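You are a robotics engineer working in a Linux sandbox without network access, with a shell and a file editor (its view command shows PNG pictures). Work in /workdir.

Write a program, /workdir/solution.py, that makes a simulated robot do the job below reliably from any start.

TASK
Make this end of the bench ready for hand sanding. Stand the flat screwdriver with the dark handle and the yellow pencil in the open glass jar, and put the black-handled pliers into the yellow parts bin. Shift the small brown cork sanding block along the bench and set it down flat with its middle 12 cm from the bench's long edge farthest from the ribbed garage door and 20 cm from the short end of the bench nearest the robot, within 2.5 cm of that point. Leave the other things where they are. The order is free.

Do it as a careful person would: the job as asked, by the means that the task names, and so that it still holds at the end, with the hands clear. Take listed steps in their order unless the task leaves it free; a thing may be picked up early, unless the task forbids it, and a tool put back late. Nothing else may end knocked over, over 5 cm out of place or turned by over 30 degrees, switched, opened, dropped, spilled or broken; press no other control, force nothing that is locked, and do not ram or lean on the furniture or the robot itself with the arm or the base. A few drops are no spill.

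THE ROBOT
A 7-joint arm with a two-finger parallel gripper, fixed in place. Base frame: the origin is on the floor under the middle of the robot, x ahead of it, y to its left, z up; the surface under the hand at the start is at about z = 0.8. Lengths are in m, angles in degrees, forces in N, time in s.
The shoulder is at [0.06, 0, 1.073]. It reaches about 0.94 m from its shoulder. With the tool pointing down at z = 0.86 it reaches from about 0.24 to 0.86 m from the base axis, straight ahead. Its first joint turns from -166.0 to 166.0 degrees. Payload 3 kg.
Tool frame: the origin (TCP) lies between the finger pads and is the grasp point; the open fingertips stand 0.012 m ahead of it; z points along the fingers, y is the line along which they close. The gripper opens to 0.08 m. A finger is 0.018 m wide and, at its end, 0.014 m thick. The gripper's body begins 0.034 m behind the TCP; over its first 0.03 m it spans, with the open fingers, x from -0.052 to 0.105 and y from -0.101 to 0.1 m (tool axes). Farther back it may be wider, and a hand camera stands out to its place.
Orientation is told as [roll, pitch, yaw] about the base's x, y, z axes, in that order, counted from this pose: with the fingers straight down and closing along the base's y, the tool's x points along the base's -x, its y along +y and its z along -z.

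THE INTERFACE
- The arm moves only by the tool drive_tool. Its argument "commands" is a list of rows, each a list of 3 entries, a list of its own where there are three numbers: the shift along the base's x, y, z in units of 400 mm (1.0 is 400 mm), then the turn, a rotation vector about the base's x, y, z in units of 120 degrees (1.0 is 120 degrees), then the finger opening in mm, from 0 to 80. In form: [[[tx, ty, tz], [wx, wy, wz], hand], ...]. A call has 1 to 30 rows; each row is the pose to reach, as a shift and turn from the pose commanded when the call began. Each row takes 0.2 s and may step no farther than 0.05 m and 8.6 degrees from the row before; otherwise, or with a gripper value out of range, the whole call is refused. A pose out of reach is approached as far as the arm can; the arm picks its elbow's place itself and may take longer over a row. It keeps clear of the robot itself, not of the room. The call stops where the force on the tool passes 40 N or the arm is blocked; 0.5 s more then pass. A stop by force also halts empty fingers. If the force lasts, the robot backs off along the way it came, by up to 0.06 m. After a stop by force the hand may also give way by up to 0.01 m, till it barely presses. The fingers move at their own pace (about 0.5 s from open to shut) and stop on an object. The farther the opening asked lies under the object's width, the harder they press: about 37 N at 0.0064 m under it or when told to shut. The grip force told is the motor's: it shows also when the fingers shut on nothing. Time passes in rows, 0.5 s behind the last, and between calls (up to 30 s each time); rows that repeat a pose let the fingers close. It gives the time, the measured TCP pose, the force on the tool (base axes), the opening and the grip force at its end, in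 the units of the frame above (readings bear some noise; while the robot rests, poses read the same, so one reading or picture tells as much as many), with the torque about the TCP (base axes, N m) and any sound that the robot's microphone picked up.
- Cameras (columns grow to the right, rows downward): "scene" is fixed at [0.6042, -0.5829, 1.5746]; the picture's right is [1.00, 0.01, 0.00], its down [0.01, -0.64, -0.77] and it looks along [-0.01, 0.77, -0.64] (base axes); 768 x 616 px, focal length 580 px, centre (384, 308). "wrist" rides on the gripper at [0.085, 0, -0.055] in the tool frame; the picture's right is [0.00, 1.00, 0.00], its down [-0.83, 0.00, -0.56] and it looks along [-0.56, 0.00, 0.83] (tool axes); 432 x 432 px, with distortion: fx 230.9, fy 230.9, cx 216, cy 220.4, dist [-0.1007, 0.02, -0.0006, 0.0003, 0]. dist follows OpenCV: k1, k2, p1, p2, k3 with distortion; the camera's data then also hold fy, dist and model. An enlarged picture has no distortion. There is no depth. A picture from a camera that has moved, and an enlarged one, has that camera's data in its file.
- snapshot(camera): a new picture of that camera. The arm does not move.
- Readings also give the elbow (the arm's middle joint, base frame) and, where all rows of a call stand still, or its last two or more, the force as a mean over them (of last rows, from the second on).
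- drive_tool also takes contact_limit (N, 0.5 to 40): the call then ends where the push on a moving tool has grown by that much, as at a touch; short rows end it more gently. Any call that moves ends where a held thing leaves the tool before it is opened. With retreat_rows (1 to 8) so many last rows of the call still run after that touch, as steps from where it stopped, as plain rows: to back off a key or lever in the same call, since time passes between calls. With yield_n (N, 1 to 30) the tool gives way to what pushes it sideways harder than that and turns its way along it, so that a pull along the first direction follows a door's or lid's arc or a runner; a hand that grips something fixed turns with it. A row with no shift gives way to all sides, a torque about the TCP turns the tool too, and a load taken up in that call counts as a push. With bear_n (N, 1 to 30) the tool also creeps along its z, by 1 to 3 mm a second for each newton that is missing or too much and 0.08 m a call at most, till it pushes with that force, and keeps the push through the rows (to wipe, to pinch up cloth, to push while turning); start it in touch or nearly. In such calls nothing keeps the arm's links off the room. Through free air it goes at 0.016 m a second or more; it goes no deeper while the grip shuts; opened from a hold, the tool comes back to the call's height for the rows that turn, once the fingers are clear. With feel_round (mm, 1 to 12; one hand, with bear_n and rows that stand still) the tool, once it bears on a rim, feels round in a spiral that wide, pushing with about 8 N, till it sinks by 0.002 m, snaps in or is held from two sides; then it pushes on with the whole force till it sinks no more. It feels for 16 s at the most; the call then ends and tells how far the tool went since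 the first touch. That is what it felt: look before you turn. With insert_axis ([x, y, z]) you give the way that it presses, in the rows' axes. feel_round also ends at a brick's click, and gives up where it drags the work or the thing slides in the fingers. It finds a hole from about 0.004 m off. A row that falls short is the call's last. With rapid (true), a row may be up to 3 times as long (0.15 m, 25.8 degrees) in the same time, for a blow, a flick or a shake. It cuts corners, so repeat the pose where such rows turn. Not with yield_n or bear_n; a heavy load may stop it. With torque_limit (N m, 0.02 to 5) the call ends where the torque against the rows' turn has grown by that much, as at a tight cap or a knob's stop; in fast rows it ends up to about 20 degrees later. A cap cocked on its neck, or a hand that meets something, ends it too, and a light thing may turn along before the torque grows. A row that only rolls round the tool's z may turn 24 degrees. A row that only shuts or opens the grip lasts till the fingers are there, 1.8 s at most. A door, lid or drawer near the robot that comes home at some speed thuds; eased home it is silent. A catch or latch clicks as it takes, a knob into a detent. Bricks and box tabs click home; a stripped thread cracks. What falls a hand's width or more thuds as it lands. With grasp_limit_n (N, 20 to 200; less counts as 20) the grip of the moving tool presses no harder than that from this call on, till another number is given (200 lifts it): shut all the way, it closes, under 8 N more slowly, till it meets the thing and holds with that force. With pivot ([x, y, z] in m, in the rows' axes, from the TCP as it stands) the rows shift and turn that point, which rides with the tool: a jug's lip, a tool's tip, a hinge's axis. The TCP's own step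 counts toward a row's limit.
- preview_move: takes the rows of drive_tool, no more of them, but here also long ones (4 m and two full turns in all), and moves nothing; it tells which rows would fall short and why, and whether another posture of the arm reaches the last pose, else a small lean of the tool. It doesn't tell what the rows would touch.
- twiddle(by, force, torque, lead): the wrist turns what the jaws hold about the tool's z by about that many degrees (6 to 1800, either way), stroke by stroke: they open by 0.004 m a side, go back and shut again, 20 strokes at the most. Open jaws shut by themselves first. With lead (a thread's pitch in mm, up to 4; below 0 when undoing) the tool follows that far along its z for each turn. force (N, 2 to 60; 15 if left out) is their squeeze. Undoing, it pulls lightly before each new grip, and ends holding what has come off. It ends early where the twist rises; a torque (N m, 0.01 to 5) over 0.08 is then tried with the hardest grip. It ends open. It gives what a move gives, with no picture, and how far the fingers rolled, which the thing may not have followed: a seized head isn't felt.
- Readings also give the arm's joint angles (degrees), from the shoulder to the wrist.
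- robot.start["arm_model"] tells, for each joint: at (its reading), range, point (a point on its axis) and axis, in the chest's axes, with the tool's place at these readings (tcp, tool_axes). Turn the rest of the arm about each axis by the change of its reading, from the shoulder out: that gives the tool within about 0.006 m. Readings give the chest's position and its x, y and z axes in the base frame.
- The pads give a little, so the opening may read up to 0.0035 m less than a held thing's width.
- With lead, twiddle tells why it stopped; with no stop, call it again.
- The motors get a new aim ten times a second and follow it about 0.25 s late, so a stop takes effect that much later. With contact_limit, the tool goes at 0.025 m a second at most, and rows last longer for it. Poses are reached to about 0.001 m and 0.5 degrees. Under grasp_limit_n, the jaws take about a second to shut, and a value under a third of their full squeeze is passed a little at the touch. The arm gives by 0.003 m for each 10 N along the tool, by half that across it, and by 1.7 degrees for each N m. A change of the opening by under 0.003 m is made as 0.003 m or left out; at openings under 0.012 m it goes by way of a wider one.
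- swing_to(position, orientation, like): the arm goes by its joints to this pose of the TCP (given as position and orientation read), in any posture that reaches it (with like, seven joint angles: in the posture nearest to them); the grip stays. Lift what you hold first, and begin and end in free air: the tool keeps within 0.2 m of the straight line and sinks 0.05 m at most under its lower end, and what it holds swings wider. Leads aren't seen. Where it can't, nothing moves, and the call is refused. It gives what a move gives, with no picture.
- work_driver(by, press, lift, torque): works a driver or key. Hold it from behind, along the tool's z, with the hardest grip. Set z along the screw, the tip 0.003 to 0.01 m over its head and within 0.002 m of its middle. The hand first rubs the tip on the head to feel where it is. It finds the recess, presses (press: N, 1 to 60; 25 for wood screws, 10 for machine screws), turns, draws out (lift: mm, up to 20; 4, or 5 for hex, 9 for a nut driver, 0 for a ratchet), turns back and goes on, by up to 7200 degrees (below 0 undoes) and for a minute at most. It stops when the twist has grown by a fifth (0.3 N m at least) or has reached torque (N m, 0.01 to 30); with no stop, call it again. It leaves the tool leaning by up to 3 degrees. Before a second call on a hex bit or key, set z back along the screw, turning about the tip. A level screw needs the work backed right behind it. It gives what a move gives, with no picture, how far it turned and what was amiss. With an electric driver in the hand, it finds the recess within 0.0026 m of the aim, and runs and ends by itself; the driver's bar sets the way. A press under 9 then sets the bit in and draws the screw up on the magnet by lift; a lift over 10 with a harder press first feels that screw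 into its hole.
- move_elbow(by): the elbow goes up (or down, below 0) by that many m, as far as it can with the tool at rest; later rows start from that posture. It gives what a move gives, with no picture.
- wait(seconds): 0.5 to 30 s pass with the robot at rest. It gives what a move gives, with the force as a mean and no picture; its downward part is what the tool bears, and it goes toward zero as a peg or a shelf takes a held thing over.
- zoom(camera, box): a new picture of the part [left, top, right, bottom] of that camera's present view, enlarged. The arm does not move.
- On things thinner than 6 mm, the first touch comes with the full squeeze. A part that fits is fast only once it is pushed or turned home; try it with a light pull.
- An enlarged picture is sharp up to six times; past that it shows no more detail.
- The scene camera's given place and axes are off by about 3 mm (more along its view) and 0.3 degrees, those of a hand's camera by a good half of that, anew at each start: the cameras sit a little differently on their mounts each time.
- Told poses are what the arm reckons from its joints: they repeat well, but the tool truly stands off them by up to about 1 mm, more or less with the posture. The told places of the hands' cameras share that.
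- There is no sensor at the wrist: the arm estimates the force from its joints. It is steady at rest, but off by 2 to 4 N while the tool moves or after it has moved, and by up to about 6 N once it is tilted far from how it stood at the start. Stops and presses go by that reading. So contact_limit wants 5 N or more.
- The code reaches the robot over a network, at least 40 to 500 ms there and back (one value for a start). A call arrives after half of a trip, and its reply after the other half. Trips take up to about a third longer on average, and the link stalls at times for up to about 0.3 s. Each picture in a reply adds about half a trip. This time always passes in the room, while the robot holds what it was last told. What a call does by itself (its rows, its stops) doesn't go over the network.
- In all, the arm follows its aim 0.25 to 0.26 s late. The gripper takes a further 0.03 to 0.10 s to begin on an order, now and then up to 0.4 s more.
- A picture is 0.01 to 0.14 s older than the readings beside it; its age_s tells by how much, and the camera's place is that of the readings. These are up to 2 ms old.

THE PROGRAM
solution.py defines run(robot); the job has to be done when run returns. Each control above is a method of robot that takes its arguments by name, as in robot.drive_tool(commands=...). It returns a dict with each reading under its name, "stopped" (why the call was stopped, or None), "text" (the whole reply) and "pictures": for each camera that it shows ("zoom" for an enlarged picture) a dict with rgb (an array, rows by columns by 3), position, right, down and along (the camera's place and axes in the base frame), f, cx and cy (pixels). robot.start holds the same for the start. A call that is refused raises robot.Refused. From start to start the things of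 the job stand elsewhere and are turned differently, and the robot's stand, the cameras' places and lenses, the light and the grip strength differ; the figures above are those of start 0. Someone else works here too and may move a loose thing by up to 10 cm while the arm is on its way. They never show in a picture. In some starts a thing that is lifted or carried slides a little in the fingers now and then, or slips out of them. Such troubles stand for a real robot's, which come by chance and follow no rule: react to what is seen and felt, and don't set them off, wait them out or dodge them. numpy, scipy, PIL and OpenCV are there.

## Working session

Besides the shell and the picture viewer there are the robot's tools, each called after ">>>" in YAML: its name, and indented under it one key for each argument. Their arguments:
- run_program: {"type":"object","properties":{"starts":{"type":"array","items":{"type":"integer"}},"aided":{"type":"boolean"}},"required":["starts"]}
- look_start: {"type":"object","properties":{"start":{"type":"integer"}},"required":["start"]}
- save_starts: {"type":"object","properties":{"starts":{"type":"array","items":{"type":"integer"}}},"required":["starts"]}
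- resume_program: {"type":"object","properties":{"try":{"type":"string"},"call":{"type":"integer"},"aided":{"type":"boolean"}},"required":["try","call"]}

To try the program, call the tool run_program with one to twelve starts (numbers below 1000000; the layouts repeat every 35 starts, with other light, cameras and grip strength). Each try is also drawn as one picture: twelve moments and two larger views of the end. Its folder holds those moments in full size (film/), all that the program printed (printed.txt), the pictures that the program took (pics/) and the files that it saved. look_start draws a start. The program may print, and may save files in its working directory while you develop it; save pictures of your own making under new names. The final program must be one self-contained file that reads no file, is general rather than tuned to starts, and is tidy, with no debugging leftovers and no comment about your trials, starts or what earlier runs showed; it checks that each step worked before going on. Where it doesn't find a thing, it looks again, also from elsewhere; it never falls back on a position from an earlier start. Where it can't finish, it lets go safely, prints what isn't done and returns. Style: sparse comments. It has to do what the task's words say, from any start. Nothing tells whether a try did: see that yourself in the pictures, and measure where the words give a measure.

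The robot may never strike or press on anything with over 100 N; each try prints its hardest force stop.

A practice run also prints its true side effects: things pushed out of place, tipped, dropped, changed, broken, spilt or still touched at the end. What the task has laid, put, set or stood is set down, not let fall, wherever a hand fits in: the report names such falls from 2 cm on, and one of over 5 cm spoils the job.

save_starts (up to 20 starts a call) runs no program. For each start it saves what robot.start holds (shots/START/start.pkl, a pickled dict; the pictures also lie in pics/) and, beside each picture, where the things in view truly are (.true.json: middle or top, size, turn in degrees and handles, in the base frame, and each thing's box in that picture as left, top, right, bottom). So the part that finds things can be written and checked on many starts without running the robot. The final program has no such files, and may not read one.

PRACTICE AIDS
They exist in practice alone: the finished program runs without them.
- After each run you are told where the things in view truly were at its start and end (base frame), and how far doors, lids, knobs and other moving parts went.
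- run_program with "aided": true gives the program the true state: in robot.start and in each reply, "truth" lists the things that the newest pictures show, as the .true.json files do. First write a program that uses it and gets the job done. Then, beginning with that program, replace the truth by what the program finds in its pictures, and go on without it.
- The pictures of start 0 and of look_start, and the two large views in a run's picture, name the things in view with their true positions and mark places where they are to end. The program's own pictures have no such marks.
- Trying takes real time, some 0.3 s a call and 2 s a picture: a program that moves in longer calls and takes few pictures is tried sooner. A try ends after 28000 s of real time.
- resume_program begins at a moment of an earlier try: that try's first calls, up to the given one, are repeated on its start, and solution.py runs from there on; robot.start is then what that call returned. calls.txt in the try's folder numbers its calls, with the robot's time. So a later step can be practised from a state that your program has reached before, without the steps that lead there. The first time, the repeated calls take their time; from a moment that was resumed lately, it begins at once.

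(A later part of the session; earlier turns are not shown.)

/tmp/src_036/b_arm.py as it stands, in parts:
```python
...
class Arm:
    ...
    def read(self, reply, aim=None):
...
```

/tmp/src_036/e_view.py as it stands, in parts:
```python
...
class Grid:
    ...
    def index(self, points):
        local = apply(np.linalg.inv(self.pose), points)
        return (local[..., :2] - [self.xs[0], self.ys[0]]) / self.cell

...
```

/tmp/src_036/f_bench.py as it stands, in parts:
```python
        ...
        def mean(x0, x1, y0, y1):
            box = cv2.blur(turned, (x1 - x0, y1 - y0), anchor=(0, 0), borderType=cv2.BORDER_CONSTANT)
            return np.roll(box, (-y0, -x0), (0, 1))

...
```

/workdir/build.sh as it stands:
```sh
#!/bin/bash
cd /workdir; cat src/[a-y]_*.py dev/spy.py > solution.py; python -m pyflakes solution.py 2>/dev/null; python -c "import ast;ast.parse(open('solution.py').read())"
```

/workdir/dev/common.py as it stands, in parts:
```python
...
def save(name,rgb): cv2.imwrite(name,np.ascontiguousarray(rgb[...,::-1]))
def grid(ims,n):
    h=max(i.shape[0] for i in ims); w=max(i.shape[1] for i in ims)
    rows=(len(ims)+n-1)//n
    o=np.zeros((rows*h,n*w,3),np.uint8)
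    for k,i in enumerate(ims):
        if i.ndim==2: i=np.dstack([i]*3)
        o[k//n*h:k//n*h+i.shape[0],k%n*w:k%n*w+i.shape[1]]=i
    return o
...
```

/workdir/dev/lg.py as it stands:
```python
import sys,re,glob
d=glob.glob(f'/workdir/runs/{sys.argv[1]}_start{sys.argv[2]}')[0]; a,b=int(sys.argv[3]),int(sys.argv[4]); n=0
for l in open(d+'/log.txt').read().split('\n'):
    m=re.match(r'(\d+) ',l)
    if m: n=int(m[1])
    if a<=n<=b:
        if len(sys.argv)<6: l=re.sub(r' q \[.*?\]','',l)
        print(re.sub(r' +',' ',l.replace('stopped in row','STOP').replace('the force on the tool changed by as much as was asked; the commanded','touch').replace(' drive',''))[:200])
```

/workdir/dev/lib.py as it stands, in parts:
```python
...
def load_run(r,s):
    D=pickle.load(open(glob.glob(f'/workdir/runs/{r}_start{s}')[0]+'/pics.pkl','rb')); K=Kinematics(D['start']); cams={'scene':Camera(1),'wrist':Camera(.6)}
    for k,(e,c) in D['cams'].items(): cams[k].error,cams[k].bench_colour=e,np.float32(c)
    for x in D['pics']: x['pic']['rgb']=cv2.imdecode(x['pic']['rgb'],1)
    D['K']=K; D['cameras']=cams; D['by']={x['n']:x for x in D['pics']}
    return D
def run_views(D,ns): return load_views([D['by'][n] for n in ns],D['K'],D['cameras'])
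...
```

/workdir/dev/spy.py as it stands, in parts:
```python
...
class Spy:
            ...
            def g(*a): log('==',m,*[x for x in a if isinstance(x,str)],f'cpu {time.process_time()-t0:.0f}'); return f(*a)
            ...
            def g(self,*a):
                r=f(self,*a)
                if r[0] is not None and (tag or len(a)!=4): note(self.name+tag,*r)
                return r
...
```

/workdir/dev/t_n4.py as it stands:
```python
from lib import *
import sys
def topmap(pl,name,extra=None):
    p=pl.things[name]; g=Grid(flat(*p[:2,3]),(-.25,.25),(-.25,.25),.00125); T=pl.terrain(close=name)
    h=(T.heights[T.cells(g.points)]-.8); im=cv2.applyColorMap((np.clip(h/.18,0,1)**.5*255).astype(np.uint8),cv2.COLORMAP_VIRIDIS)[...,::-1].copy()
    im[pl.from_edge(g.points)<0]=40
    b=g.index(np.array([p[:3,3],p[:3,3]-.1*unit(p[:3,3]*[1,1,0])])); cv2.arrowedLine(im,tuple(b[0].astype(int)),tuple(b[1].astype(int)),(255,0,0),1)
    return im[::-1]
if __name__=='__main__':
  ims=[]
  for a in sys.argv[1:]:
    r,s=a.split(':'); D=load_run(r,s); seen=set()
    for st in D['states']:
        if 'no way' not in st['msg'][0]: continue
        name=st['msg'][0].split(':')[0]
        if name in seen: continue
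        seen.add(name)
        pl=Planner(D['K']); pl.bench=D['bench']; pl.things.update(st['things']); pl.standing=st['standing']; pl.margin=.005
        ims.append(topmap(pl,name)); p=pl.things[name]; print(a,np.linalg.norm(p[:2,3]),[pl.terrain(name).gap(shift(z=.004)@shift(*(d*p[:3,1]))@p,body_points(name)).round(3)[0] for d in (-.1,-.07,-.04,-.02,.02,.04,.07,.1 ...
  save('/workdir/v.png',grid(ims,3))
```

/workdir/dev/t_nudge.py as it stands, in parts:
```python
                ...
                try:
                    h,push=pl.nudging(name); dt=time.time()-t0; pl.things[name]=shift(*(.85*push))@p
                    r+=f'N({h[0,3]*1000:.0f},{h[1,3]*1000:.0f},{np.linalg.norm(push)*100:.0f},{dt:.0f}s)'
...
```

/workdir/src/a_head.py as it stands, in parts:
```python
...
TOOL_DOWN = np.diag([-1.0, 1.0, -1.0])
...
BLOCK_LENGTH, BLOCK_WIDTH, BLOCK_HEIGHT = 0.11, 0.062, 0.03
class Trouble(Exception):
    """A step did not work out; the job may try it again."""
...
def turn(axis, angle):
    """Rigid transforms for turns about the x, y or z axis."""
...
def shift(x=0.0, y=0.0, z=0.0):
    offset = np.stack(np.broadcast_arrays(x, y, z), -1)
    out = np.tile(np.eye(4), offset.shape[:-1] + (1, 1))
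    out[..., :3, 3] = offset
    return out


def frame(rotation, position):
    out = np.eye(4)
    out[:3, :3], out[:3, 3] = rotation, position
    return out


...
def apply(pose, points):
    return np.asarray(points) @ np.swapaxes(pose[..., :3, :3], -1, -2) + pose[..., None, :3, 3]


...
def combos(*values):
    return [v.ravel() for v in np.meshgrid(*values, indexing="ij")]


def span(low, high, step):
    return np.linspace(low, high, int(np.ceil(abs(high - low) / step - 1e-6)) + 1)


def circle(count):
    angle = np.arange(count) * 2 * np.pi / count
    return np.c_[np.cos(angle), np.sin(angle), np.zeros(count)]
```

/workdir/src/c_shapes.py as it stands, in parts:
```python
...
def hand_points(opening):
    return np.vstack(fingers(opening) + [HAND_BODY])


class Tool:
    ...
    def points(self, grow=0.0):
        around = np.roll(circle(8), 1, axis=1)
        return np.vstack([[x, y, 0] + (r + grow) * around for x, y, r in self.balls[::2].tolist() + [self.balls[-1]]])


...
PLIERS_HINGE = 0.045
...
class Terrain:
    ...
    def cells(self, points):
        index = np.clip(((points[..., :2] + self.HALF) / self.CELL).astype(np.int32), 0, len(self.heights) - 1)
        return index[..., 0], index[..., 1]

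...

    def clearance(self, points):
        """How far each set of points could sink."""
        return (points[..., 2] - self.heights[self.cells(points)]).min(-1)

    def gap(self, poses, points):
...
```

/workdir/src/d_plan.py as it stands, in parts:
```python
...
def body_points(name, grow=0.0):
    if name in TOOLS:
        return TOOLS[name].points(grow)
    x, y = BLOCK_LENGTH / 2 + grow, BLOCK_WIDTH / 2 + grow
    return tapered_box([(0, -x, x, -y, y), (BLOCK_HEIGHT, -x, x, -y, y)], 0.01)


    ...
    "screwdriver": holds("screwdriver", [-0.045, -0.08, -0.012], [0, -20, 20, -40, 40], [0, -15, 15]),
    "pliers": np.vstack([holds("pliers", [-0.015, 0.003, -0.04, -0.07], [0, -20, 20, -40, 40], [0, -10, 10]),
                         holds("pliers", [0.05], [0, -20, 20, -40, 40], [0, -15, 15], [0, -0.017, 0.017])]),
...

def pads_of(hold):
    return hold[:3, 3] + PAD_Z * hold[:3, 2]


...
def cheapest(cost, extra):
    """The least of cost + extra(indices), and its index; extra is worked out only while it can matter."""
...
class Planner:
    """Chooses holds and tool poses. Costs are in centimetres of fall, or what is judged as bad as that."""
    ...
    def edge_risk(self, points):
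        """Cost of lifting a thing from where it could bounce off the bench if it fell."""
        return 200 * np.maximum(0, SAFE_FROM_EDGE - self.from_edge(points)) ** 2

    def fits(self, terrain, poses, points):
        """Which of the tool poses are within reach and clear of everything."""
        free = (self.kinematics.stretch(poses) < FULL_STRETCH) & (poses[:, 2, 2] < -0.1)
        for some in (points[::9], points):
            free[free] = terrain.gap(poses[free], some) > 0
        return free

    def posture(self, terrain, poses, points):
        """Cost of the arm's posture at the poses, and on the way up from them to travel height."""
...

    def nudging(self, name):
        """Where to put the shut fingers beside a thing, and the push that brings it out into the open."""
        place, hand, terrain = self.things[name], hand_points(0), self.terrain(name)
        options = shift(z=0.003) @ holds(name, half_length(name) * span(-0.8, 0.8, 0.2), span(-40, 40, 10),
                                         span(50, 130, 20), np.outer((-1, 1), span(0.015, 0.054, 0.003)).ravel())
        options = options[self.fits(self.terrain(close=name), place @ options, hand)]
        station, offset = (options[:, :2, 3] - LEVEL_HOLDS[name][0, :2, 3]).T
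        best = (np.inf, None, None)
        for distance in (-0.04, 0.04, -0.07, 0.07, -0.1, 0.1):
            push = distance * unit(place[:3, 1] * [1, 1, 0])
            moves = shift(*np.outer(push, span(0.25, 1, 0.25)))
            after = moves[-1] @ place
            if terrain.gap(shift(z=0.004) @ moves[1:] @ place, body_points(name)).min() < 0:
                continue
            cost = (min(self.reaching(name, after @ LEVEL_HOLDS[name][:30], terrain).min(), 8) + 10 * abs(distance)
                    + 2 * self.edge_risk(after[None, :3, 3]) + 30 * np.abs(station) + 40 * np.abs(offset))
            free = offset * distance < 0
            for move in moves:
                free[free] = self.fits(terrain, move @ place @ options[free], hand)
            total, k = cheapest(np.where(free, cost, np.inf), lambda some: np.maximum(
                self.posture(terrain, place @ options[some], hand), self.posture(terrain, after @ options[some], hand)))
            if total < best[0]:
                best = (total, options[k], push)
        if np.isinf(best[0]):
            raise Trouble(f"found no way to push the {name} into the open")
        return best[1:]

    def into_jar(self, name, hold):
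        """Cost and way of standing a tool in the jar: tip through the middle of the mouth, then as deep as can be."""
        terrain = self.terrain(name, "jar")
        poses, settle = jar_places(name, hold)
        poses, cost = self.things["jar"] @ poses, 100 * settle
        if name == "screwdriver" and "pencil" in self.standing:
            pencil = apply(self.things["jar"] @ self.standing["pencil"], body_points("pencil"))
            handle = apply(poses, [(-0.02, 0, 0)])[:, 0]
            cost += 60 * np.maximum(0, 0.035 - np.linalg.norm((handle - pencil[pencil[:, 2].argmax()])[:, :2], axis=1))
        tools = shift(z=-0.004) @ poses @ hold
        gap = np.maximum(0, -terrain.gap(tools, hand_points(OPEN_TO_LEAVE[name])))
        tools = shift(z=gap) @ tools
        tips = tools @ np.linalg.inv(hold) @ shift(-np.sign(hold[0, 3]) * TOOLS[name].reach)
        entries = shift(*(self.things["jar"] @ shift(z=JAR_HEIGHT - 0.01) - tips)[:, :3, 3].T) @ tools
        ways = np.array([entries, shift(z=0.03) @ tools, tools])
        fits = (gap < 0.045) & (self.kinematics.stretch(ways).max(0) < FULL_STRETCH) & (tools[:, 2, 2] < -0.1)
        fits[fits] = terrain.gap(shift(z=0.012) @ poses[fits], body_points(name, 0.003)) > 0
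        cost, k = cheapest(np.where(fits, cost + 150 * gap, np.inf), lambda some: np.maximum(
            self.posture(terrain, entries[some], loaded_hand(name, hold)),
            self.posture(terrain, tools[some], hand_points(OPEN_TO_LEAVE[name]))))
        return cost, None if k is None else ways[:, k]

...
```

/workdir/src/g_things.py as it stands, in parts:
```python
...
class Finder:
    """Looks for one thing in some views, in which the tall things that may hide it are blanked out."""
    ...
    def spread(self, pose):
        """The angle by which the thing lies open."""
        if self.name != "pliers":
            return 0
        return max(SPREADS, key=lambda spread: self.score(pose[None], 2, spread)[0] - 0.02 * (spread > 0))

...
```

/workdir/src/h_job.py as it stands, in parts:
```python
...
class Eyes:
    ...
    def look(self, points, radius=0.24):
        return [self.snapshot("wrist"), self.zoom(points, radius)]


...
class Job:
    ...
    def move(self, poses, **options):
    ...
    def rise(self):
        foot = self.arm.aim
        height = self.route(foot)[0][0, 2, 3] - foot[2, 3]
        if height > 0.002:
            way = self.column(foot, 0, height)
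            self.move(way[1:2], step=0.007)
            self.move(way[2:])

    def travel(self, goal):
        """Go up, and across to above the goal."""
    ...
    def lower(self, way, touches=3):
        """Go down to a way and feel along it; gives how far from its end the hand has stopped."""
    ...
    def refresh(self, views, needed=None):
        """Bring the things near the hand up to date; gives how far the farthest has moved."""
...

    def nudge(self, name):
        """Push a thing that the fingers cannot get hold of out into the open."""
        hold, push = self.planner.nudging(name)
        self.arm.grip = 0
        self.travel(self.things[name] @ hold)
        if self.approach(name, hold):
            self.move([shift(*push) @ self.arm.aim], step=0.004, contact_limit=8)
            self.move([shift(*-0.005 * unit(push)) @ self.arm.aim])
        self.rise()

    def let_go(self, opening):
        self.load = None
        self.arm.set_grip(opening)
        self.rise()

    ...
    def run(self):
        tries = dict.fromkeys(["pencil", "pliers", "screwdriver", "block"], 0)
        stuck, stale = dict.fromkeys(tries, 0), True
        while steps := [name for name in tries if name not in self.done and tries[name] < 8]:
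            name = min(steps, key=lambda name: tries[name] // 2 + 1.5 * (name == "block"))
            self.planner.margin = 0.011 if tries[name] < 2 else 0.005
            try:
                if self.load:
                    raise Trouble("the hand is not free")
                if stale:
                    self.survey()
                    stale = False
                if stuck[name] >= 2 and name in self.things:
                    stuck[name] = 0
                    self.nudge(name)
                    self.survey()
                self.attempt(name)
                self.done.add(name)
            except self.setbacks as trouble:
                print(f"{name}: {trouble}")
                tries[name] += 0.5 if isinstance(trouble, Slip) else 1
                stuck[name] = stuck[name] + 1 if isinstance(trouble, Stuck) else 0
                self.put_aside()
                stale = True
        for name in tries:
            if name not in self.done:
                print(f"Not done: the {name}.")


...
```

```bash
cd /workdir; python - <<'EOF'
import re
def sub(f,a,b,n=1):
    s=open(f).read(); assert s.count(a)==n,(f,a,s.count(a)); open(f,'w').write(s.replace(a,b))
P='src/d_plan.py'
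s=open(P).read(); a=s.index('    def nudging('); b=s.index('    def into_jar(')
s=s[:a]+'''    def dragging(self, name):
        """A hold that bears on a thing with the shut fingertips, and the pull that draws it out into the open."""
        place, hand, terrain = self.things[name], hand_points(0), self.terrain(name)
        x, y, z, spin, tilt = combos(*TOP_SPOTS[name], np.radians(np.arange(0, 360, 20)), np.radians(span(-40, 40, 10)))
        options = (shift(x, y, z) @ turn("z", spin) @ turn("y", tilt) @ frame(TOOL_DOWN, 0)
                   @ shift(0.009 * np.sign(tilt), 0, -0.012))
        hold_cost = np.where(self.fits(terrain, place @ options, hand), np.abs(tilt) + 20 * np.hypot(x - x[0], 3 * y), 99)
        hold_cost[hold_cost < 99] += self.posture(terrain, place @ options[hold_cost < 99], hand)

        pulls = np.vstack([distance * circle(16) for distance in (0.05, 0.08, 0.11)])
        moves = shift(*np.multiply.outer(pulls.T, span(0, 1, 0.25)))
        scrapes = (terrain.headroom(apply(moves @ place, body_points(name))) < -0.004).sum(-1)
        ends = apply(place, [(x[0], 0, z[0])]) + pulls
        crowding = terrain.headroom(ends[:, None] + np.vstack([r * circle(32) for r in span(0.03, 0.13, 0.02)])) < 0
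        pull_cost = 30 * crowding.mean(1) + 2 * self.edge_risk(ends) + 5 * np.linalg.norm(pulls, axis=1)
        p, k = combos(np.flatnonzero(scrapes.max(1) <= scrapes[:, 0]), np.flatnonzero(hold_cost < 99))

        def on_the_way(some):
            poses = moves[p[some]] @ place @ options[k[some], None]
            free = self.fits(terrain, poses.reshape(-1, 4, 4), hand).reshape(len(some), -1).all(1)
            return np.where(free, self.posture(terrain, poses[:, -1], hand), np.inf)

        total, at = cheapest(pull_cost[p] + hold_cost[k], on_the_way)
        if np.isinf(total):
            raise Trouble(f"found no way to draw the {name} into the open")
        return options[k[at]], pulls[p[at]]

'''+s[b:]
open(P,'w').write(s)
sub(P,'''[-0.015, 0.003, -0.04, -0.07]''','''[-0.015, 0.011, -0.04, -0.07]''')
sub(P,'''

def pads_of(hold):''','''# The x, y and z of spots on top of a thing by which it can be dragged, the best first.
TOP_SPOTS = {
    "pencil": ([0, -0.025, 0.025, -0.05, 0.05], [0], [0.0037]),
    "screwdriver": ([-0.045, -0.065, -0.085], [0], [0.0157]),
    "pliers": ([PLIERS_HINGE, 0.06], [0, -0.007, 0.007], [0.0055]),
    "block": ([0, -0.03, 0.03], [0, -0.015, 0.015], [BLOCK_HEIGHT]),
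}


def pads_of(hold):''')
sub('src/c_shapes.py','''    def clearance(self, points):
        """How far each set of points could sink."""
        return (points[..., 2] - self.heights[self.cells(points)]).min(-1)
''','''    def headroom(self, points):
        return points[..., 2] - self.heights[self.cells(points)]

    def clearance(self, points):
        """How far each set of points could sink."""
        return self.headroom(points).min(-1)
''')
J='src/h_job.py'
s=open(J).read(); a=s.index('    def nudge('); b=s.index('    def let_go(')
s=s[:a]+'''    def drag(self, name):
        """Draw a thing that the fingers cannot get hold of out into the open, bearing lightly on it."""
        hold, pull = self.planner.dragging(name)
        goal = self.things[name] @ hold
        self.arm.grip = 0
        self.travel(goal)
        if self.refresh(self.eyes.look(goal[:3, 3])) < 0.008 and self.lower(shift(z=[0.015, -0.004]) @ goal) < 0.018:
            pressed = shift(z=-0.002) @ self.arm.pose
            self.move([pressed])
            self.move([shift(*pull) @ pressed], step=0.004, contact_limit=15)
        self.rise()

'''+s[b:]
open(J,'w').write(s)
sub(J,'self.nudge(name)','self.drag(name)')
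sub(J,'1.5 * (name == "block")','2.5 * (name == "block")')
sub('dev/spy.py',"'nudge'","'drag'")
EOF
cd dev; cat > t_n2.py <<'EOF'
from t_n4 import *
import time
ims=[]
for a in sys.argv[1:]:
    r,s=a.split(':'); D=load_run(r,s); st=[x for x in D['states'] if 'no way' in x['msg'][0]][0]; name=st['msg'][0].split(':')[0]
    pl=Planner(D['K']); pl.bench=D['bench']; pl.things.update(st['things']); pl.standing=st['standing']; pl.margin=.005
    P=[x for x in D['pics'] if x['n']<=st['n']][-8:]; pl.spread=Finder(name,run_views(D,[x['n'] for x in P]),pl.things).spread(pl.things[name])
    im=np.ascontiguousarray(topmap(pl,name)); t0=time.time()
    try:
        h,pull=pl.dragging(name); g=pl.things[name]@h; print(a,st['n'],name,h[:3,3].round(3),'axis',g[:3,2].round(2),pull.round(3),round(time.time()-t0,1))
        f=lambda p:tuple((np.array([200,200])+(p-pl.things[name][:3,3])[:2]*[800,-800]).astype(int))
        cv2.arrowedLine(im,f(g[:3,3]),f(g[:3,3]+pull),(255,255,255),2)
    except Trouble as e: print(a,e)
    ims.append(cv2.resize(im,(260,260)))
save('/workdir/v.png',grid(ims,6))
EOF
python t_n2.py 036:150 036:159 036:155 042:141 042:146 042:134; sed -i 's/h,push=pl.nudging(name)/h,push=pl.dragging(name)/' t_nudge.py;  python t_nudge.py "(1,11)" 2
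```

```text
036:150 141 pliers [0.045 0.    0.018] axis [ 0.  0. -1.] [-0.102  0.042  0.   ] 0.2
036:159 220 pliers [0.045 0.    0.018] axis [ 0.  0. -1.] [-0.031  0.074  0.   ] 0.2
036:155 261 screwdriver [-0.085 -0.001  0.031] axis [ 0.62  0.16 -0.77] [-0.078  0.078  0.   ] 0.1
042:141 167 pliers [0.045 0.    0.018] axis [ 0.  0. -1.] [-0.   -0.11  0.  ] 0.2
042:146 176 pliers [ 0.044 -0.001  0.02 ] axis [ 0.12 -0.49 -0.87] [-0.11  0.    0.  ] 0.2
042:134 250 pliers [0.045 0.008 0.02 ] axis [-0.23 -0.6  -0.77] [-0.042  0.102  0.   ] 0.1
 1 | pen .N(49,-2,8,0s)+N(-1,-4,5,0s)+N(0,0,5,0s)+| pli ....| scr ....| blo ....
11 | pen ....| pli ....| scr ....| blo ....
[(('block', '.'), 8), (('pencil', '.'), 5), (('pencil', 'N+'), 3), (('pliers', '.'), 8), (('screwdriver', '.'), 8)]
```

View /workdir/v.png

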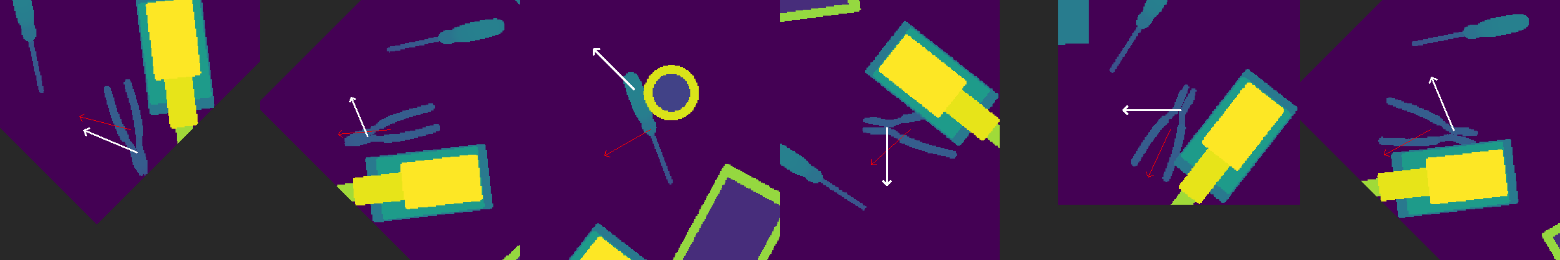

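```bash
cd /workdir; ./build.sh; for s in 141 146 134; do grep -B3 -m1 "found no way" runs/042_start$s/log.txt | head -0; awk '/LANDED/{f=1} /^[0-9]+ /{n=$1} /== survey/{s=n} /found no way/{print FILENAME,s; exit}' runs/042_start$s/log.txt; done; python dev/sum.py 042_start135 | cut -c1-250 | sed -n 9,26p
```

```text
runs/042_start141/log.txt 154
runs/042_start146/log.txt 163
runs/042_start134/log.txt 236
    ASIDE SURVEY T:pli DROP LANDED:z0.808t1 
    !!165 PRINT pliers: the pliers slipped out of the fingers
    ASIDE SURVEY T:pli P {200 [62 0 25] 15 -> [39 4 67] 55} (g0 l93) {222 [39 4 67] 55 -> [15 3 74] 76} 
    ##233  op 0.0 pliers t2 inhand [-27.  34. 135.] stopped in row 20: the held thing left the tool; the commanded pose is now the measured on 
    
    !!234 PRINT pliers: the pliers slipped out of the fingers
    ASIDE SURVEY T:scr P DROP LANDED:z0.813t5 
    !!268 PRINT screwdriver: the screwdriver slipped out of the fingers
    ASIDE SURVEY T:scr P (g0 l5) C 0.19 0.17 0.18 
    !!320 PRINT screwdriver: cannot see the screwdriver in the jar
    ASIDE SURVEY C 0.46 0.48 0.48 
    !!340 PRINT screwdriver: cannot see the screwdriver in the jar
    ASIDE SURVEY T:pli 
    !!352 PRINT pliers: found no way to bring the pliers into the bin
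    ASIDE SURVEY C 4.95 C 0.37 0.38 0.43 
    !!374 PRINT screwdriver: cannot see the screwdriver in the jar
    ASIDE SURVEY C 0.19 0.19 0.18 
    !!396 PRINT screwdriver: cannot see the screwdriver in the jar
```

>>> resume_program:
  try: "042_start141"
  call: 154
  aided: true

```text
start 141: the program ran to its end; ended at 1323 s after 430 calls; force stops 0; side effects: none; picture: runs/044_start141/film.png
truly, at the start (base frame, m): flat screwdriver middle [0.431, 0.464, 0.813], turned -33.0 degrees; brush jar middle [0.292, 0.645, 0.879], turned 103.0 degrees; pencil middle [0.391, 0.589, 0.804], turned 13.0 degrees; pliers middle [0.693, 0.365, 0.808], turned 159.0 degrees; parts bin middle [0.382, 0.846, 0.862], turned -83.0 degrees; sanding block middle [0.256, 0.486, 0.815], turned 0.0 degrees; bench top top [-0.44, 0.72, 0.8], turned 0.0 degrees
truly, at the end (base frame, m): flat screwdriver middle [0.293, 0.644, 0.903], turned -17.0 degrees; brush jar middle [0.292, 0.645, 0.879], turned 103.0 degrees; pencil middle [0.287, 0.637, 0.872], turned 124.0 degrees; pliers middle [0.408, 0.833, 0.812], turned -147.0 degrees; parts bin middle [0.382, 0.847, 0.862], turned -82.0 degrees; sanding block middle [0.578, 0.421, 0.815], turned 180.0 degrees; bench top top [-0.44, 0.72, 0.8], turned 0.0 degrees; front paper clamp middle [0.56, 0.682, 0.819], turned to -0.0 degrees (shut 0.0, open 70.0); claw hammer middle [0.163, 1.054, 0.813], turned 0.0 degrees; sheet sander switch middle [0.664, 0.636, 0.969], slid to 0.0 (shut 0.0, open 0.01); sheet sander middle [0.672, 0.63, 0.883], turned 144.0 degrees; long mitred rail middle [0.085, 0.613, 0.819], turned 88.0 degrees
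truly, parts that move: front paper clamp turns from 0 (shut) to 70 (open) degrees: -0 at the start, -0 to -0 on the way, -0 at the end; sheet sander switch slides from 0 (shut) to 10 (open) mm: 0 at the start, 0 to 0 on the way, 0 at the end; rear paper clamp turns from 0 (shut) to 70 (open) degrees: -0 at the start, -0 to 0.3 on the way, 0.3 at the end
pencil: the fingers did not close on the pencil
pliers: the fingers did not close on the pliers
pliers: the fingers did not close on the pliers
pliers: the fingers did not close on the pliers
pliers: the fingers did not close on the pliers
pliers: cannot see the pliers in the bin
pliers: the fingers did not close on the pliers
pliers: the fingers did not close on the pliers
```

>>> resume_program:
  try: "042_start146"
  call: 163
  aided: true

```text
start 146: the program ran to its end; ended at 1071 s after 340 calls; force stops 0; side effects: none; picture: runs/045_start146/film.png
truly, at the start (base frame, m): flat screwdriver middle [0.164, 0.669, 0.813], turned -123.0 degrees; brush jar middle [0.434, 0.836, 0.879], turned -20.0 degrees; pencil middle [0.289, 0.709, 0.804], turned -77.0 degrees; pliers middle [0.154, 0.428, 0.808], turned 83.0 degrees; parts bin middle [0.674, 0.634, 0.862], turned -56.0 degrees; sanding block middle [0.026, 0.685, 0.815], turned -90.0 degrees; bench top top [0.42, 1.54, 0.8], turned -90.0 degrees
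truly, at the end (base frame, m): flat screwdriver middle [0.434, 0.838, 0.904], turned 25.0 degrees; brush jar middle [0.434, 0.836, 0.879], turned -20.0 degrees; pencil middle [0.193, 0.503, 0.804], turned 156.0 degrees; pliers middle [0.679, 0.637, 0.812], turned -140.0 degrees; parts bin middle [0.674, 0.634, 0.862], turned -56.0 degrees; sanding block middle [0.121, 0.52, 0.815], turned -90.0 degrees; bench top top [0.42, 1.54, 0.8], turned -90.0 degrees; sheet sander switch middle [0.331, 0.438, 0.969], slid to 0.0 (shut 0.0, open 0.01); sheet sander middle [0.325, 0.43, 0.883], turned 52.0 degrees
truly, parts that move: sheet sander switch slides from 0 (shut) to 10 (open) mm: 0 at the start, 0 to 0 on the way, 0 at the end; front paper clamp turns from 0 (shut) to 70 (open) degrees: -0 at the start, -0 to -0 on the way, -0 at the end; rear paper clamp turns from 0 (shut) to 70 (open) degrees: -0 at the start, -0 to -0 on the way, -0 at the end
pencil: found no way to bring the pencil into the jar
pencil: found no way to bring the pencil into the jar
pencil: found no way to bring the pencil into the jar
pencil: found no way to bring the pencil into the jar
pencil: found no way to bring the pencil into the jar
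pencil: found no way to bring the pencil into the jar
pencil: found no way to bring the pencil into the jar
pencil: found no way to bring the pencil into the jar
Not done: the pencil.
```

>>> resume_program:
  try: "042_start134"
  call: 236
  aided: true

```text
start 134: the program ran to its end; ended at 1380 s after 274 calls; force stops 0; side effects: none; picture: runs/046_start134/film.png
truly, at the start (base frame, m): flat screwdriver middle [0.518, 0.428, 0.813], turned -168.0 degrees; brush jar middle [0.769, 0.45, 0.879], turned -101.0 degrees; pencil middle [0.635, 0.368, 0.804], turned -122.0 degrees; pliers middle [0.217, 0.327, 0.808], turned 42.0 degrees; parts bin middle [0.8, 0.035, 0.862], turned -59.0 degrees; sanding block middle [0.581, 0.639, 0.815], turned -135.0 degrees; bench top top [1.315, 0.863, 0.8], turned -135.0 degrees; sheet sander switch middle [0.473, 0.146, 0.969], slid to 0.0 (shut 0.0, open 0.01); sheet sander middle [0.464, 0.145, 0.883], turned 7.0 degrees; rear paper clamp middle [0.401, 0.161, 0.819], turned to -0.0 degrees (shut 0.0, open 70.0)
truly, at the end (base frame, m): flat screwdriver middle [0.768, 0.449, 0.903], turned -100.0 degrees; brush jar middle [0.769, 0.45, 0.879], turned -101.0 degrees; pencil middle [0.786, 0.456, 0.876], turned 107.0 degrees; pliers middle [0.801, 0.047, 0.812], turned -150.0 degrees; parts bin middle [0.8, 0.035, 0.862], turned -59.0 degrees; sanding block middle [0.381, 0.353, 0.815], turned 45.0 degrees; sheet sander switch middle [0.473, 0.146, 0.969], slid to 0.0 (shut 0.0, open 0.01); rear paper clamp middle [0.401, 0.161, 0.819], turned to -0.0 degrees (shut 0.0, open 70.0); sheet sander middle [0.464, 0.145, 0.883], turned 7.0 degrees; front paper clamp middle [0.581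, 0.183, 0.819], turned to -0.0 degrees (shut 0.0, open 70.0)
truly, parts that move: sheet sander switch slides from 0 (shut) to 10 (open) mm: 0 at the start, 0 to 0 on the way, 0 at the end; rear paper clamp turns from 0 (shut) to 70 (open) degrees: -0 at the start, -0 to -0 on the way, -0 at the end; front paper clamp turns from 0 (shut) to 70 (open) degrees: -0 at the start, -0 to -0 on the way, -0 at the end
pencil: found no way to bring the pencil into the jar
pencil: found no way to bring the pencil into the jar
pliers: found no way to bring the pliers into the bin
pliers: found no way to bring the pliers into the bin
pencil: found no way to draw the pencil into the open
pliers: found no way to bring the pliers into the bin
pliers: found no way to bring the pliers into the bin
```

```bash
cd /workdir/dev; python sum.py 044 045 046 | cut -c1-330; python lg.py 042 135 192 236 | cut -c1-170
```

```text
044_start141 SURVEY T:pen 
    !!32 PRINT pencil: the fingers did not close on the pencil
    ASIDE SURVEY C 0. 0.74 T:pli <60 pliers 20> <63 pliers 11> 
    !!66 PRINT pliers: the fingers did not close on the pliers
    ASIDE SURVEY T:pli <88 pliers 9> <91 pliers 4> 
    !!96 PRINT pliers: the fingers did not close on the pliers
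    ASIDE SURVEY T:scr P {124 [75 0 3] 3 -> [70 0 -0] 2} (g0 l6) C 0.37 0.65 drag SURVEY T:pli <172 pliers 8> <175 pliers 9> 
    !!178 PRINT pliers: the fingers did not close on the pliers
    ASIDE SURVEY T:pli <201 pliers 6> 
    !!207 PRINT pliers: the fingers did not close on the pliers
    ASIDE SURVEY drag SURVEY C 0.00 0.00 0.00 
    !!245 PRINT pliers: cannot see the pliers in the bin
    ASIDE SURVEY T:pli <269 pliers 6> <272 pliers 4> 
    !!275 PRINT pliers: the fingers did not close on the pliers
    ASIDE SURVEY T:blo L {308 [-4 0 18] 15 -> [-2 0 18] 15} (g0 l8) T:pli <327 pliers 6> <330 pliers 26> <331 pliers 3> 
    !!333 PRINT pliers: the fingers did not close on the pliers
    ASIDE SURVEY drag <353 pliers 76> SURVEY T:pli L (g0 l8) T:pli P (g0 l1) C 3.19  cpu 287 MB 317
045_start146 SURVEY T:pen 
    !!14 PRINT pencil: found no way to bring the pencil into the jar
    ASIDE SURVEY T:pen 
    !!26 PRINT pencil: found no way to bring the pencil into the jar
    ASIDE SURVEY T:pli {56 [46 -0 25] -160 -> [ 3 -0 58] -105} L (g0 l14) T:pli P (g0 l1) C 3.30 T:scr L (g0 l8) T:scr P {151 [-65 -0 41] 147 -> [-69 -0 43] 148} (g0 l0) C 0.51 drag SURVEY T:pen 
    !!188 PRINT pencil: found no way to bring the pencil into the jar
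    ASIDE SURVEY T:pen 
    !!201 PRINT pencil: found no way to bring the pencil into the jar
    ASIDE SURVEY drag SURVEY T:pen 
    !!234 PRINT pencil: found no way to bring the pencil into the jar
    ASIDE SURVEY T:pen 
    !!246 PRINT pencil: found no way to bring the pencil into the jar
    ASIDE SURVEY T:blo L (g0 l8) drag <296 pencil 48> SURVEY T:pen 
    !!310 PRINT pencil: found no way to bring the pencil into the jar
    ASIDE SURVEY T:pen 
    !!322 PRINT pencil: found no way to bring the pencil into the jar
    ASIDE SURVEY 
    !!336 PRINT Not done: the pencil.
     cpu 133 MB 313
046_start134 SURVEY T:pen 
    !!21 PRINT pencil: found no way to bring the pencil into the jar
    ASIDE SURVEY T:pen 
    !!32 PRINT pencil: found no way to bring the pencil into the jar
    ASIDE SURVEY T:pli 
    !!44 PRINT pliers: found no way to bring the pliers into the bin
    ASIDE SURVEY T:pli 
    !!56 PRINT pliers: found no way to bring the pliers into the bin
    ASIDE SURVEY T:scr P (g0 l1) {92 [72 0 23] 18 -> [71 0 20] 18} C 0.69 drag 
    !!97 PRINT pencil: found no way to draw the pencil into the open
    ASIDE SURVEY C 0.78 drag SURVEY T:pli 
    !!133 PRINT pliers: found no way to bring the pliers into the bin
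    ASIDE SURVEY T:pli 
    !!145 PRINT pliers: found no way to bring the pliers into the bin
    ASIDE SURVEY drag SURVEY T:pli <189 pliers 10> {194 [34 -0 40] -140 -> [27 -1 50] -126} L (g0 l12) T:pli P (g0 l1) {232 [45 -0 52] 42 -> [50 2 47] 35} C 2.26 T:blo L (g0 l8)  cpu 205 MB 274
193 564.3 [0.374, 0.326, 0.815] F -1.0 op 0.0543 
194 565.9 [0.373, 0.326, 0.83] F -2.7 op 0.0543 pliers t1 inhand [64. 8. 25.] 
195 569.2 [0.404, 0.275, 0.83] F -2.6 op 0.0543 pliers t1 inhand [63. 8. 25.] 
196 570.8 [0.404, 0.275, 0.849] F -3.6 op 0.0543 pliers t1 inhand [63. 8. 25.] 
197 574.3 [0.403, 0.274, 1.097] F -3.8 op 0.0543 pliers t1 inhand [64. 7. 26.] 
 hold pliers [62. 0. 25.] 15 -> [62. 0. 25.] 15
== put_in cpu 168
200 581.4 [0.382, -0.204, 1.103] F -1.9 op 0.0531 pliers t87 inhand [42. 10. 62.] 
 see bin [ 0.382 -0.222 0.8 ] 85 err [ 0. -3.] [0.66]
 hold pliers [62. 0. 25.] 15 -> [39. 4. 67.] 55
203 585.6 [0.382, -0.204, 1.116] F -1.4 op 0.0529 pliers t87 inhand [41. 10. 62.] 
204 586.9 [0.382, -0.204, 1.145] F -2.6 op 0.0529 pliers t87 inhand [42. 10. 62.] 
205 588.9 [0.371, -0.296, 1.145] F -2.1 op 0.0529 pliers t83 inhand [42. 9. 63.] 
 see bin [ 0.382 -0.221 0.8 ] 84 err [-0. -2.] [0.75]
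 hold pliers [39. 4. 67.] 55 -> [39. 4. 67.] 55
208 593.1 [0.371, -0.296, 1.002] F -1.6 op 0.0529 pliers t83 inhand [42. 10. 62.] 
209 595.2 [0.371, -0.295, 0.978] F -2.1 op 0.0529 pliers t83 inhand [42. 11. 62.] 
210 602.1 [0.377, -0.24, 0.966] F -3.6 op 0.0529 pliers t75 inhand [40. 10. 63.] 
211 605.1 [0.379, -0.226, 0.962] F -0.7 op 0.0528 pliers t73 inhand [39. 10. 64.] STOP 10: touch po 
212 606.8 [0.379, -0.226, 0.962] F -0.9 op 0.0528 pliers t73 inhand [39. 9. 64.] 
213 608.7 [0.38, -0.221, 0.961] F 0.6 op 0.0528 pliers t72 inhand [41. 10. 63.] STOP 4: touch pos 
214 610.4 [0.38, -0.222, 0.961] F 2.7 op 0.0528 pliers t72 inhand [40. 10. 64.] 
215 612.2 [0.381, -0.22, 0.961] F 2.1 op 0.0526 pliers t71 inhand [40. 10. 64.] STOP 4: touch pos 
216 613.9 [0.38, -0.22, 0.961] F 6.7 op 0.0526 pliers t71 inhand [40. 10. 64.] 
 put pliers: cost 0 left 0.093
 see bin [ 0.383 -0.222 0.8 ] 85 err [ 1. -3.] [0.71]
 hold pliers [39. 4. 67.] 55 -> [39. 4. 67.] 55
219 618.3 [0.38, -0.221, 0.978] F -2.4 op 0.0526 pliers t75 inhand [35. 10. 66.] 
220 620.9 [0.38, -0.22, 1.136] F -3.4 op 0.0525 pliers t78 inhand [33. 10. 67.] 
221 627.9 [0.386, -0.175, 1.136] F -2.4 op 0.0517 pliers t87 inhand [16. 13. 75.] 
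222 629.9 [0.387, -0.17, 1.136] F -2.1 op 0.0503 pliers t92 inhand [17. 10. 77.] 
 see bin [ 0.38 -0.22 0.8 ] 85 err [-2. -1.] [0.68]
 hold pliers [39. 4. 67.] 55 -> [15. 3. 74.] 76
225 633.9 [0.387, -0.17, 1.139] F -2.0 op 0.0503 pliers t92 inhand [17. 9. 77.] 
226 635.3 [0.39, -0.146, 1.14] F -1.9 op 0.0503 pliers t89 inhand [17. 10. 77.] 
 see bin [ 0.38 -0.22 0.8 ] 85 err [-2. -1.] [0.64]
 hold pliers [15. 3. 74.] 76 -> [15. 3. 74.] 76
229 639.5 [0.389, -0.147, 0.998] F -2.9 op 0.0503 pliers t89 inhand [17. 10. 76.] 
230 641.6 [0.389, -0.147, 0.973] F -2.5 op 0.0503 pliers t89 inhand [17. 10. 76.] 
231 647.6 [0.385, -0.191, 0.967] F 0.3 op 0.05 pliers t78 inhand [21. 9. 75.] STOP 25: touch po 
232 649.3 [0.385, -0.191, 0.967] F 4.4 op 0.05 pliers t78 inhand [22. 9. 75.] 
233 653.9 [0.38, -0.225, 0.951] F -1.1 op 0.0 pliers t2 inhand [-27. 34. 135.] STOP 20: the held thing left the tool; the commanded pose is now the measured on 
234 655.6 [0.381, -0.225, 0.951] F -1.0 op 0.0 pliers t1 inhand [-27. 33. 136.] 
PRINT pliers: the pliers slipped out of the fingers
== put_aside cpu 175
235 657.2 [0.381, -0.226, 0.966] F -1.0 op 0.0 
236 658.5 [0.38, -0.225, 0.996] F -0.4 op 0.0 
== survey cpu 175
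```

```bash
cd /workdir && wc -l src/*.py && cat final.sh build.sh && ls runs | tail -5
```

```text
   99 src/a_head.py
  181 src/b_arm.py
  135 src/c_shapes.py
  437 src/d_plan.py
  153 src/e_view.py
  155 src/f_bench.py
  283 src/g_things.py
  523 src/h_job.py
 1966 total
#!/bin/bash
cd /workdir; python - <<'PY'
import glob,ast
s='\n\n\n'.join(open(f).read().strip('\n') for f in sorted(glob.glob('src/[a-y]_*.py')))+'\n'
ast.parse(s); open('solution.py','w').write(s)
PY
#!/bin/bash
cd /workdir; cat src/[a-y]_*.py dev/spy.py > solution.py; python -m pyflakes solution.py 2>/dev/null; python -c "import ast;ast.parse(open('solution.py').read())"
042_start170
043_start137
044_start141
045_start146
046_start134
```

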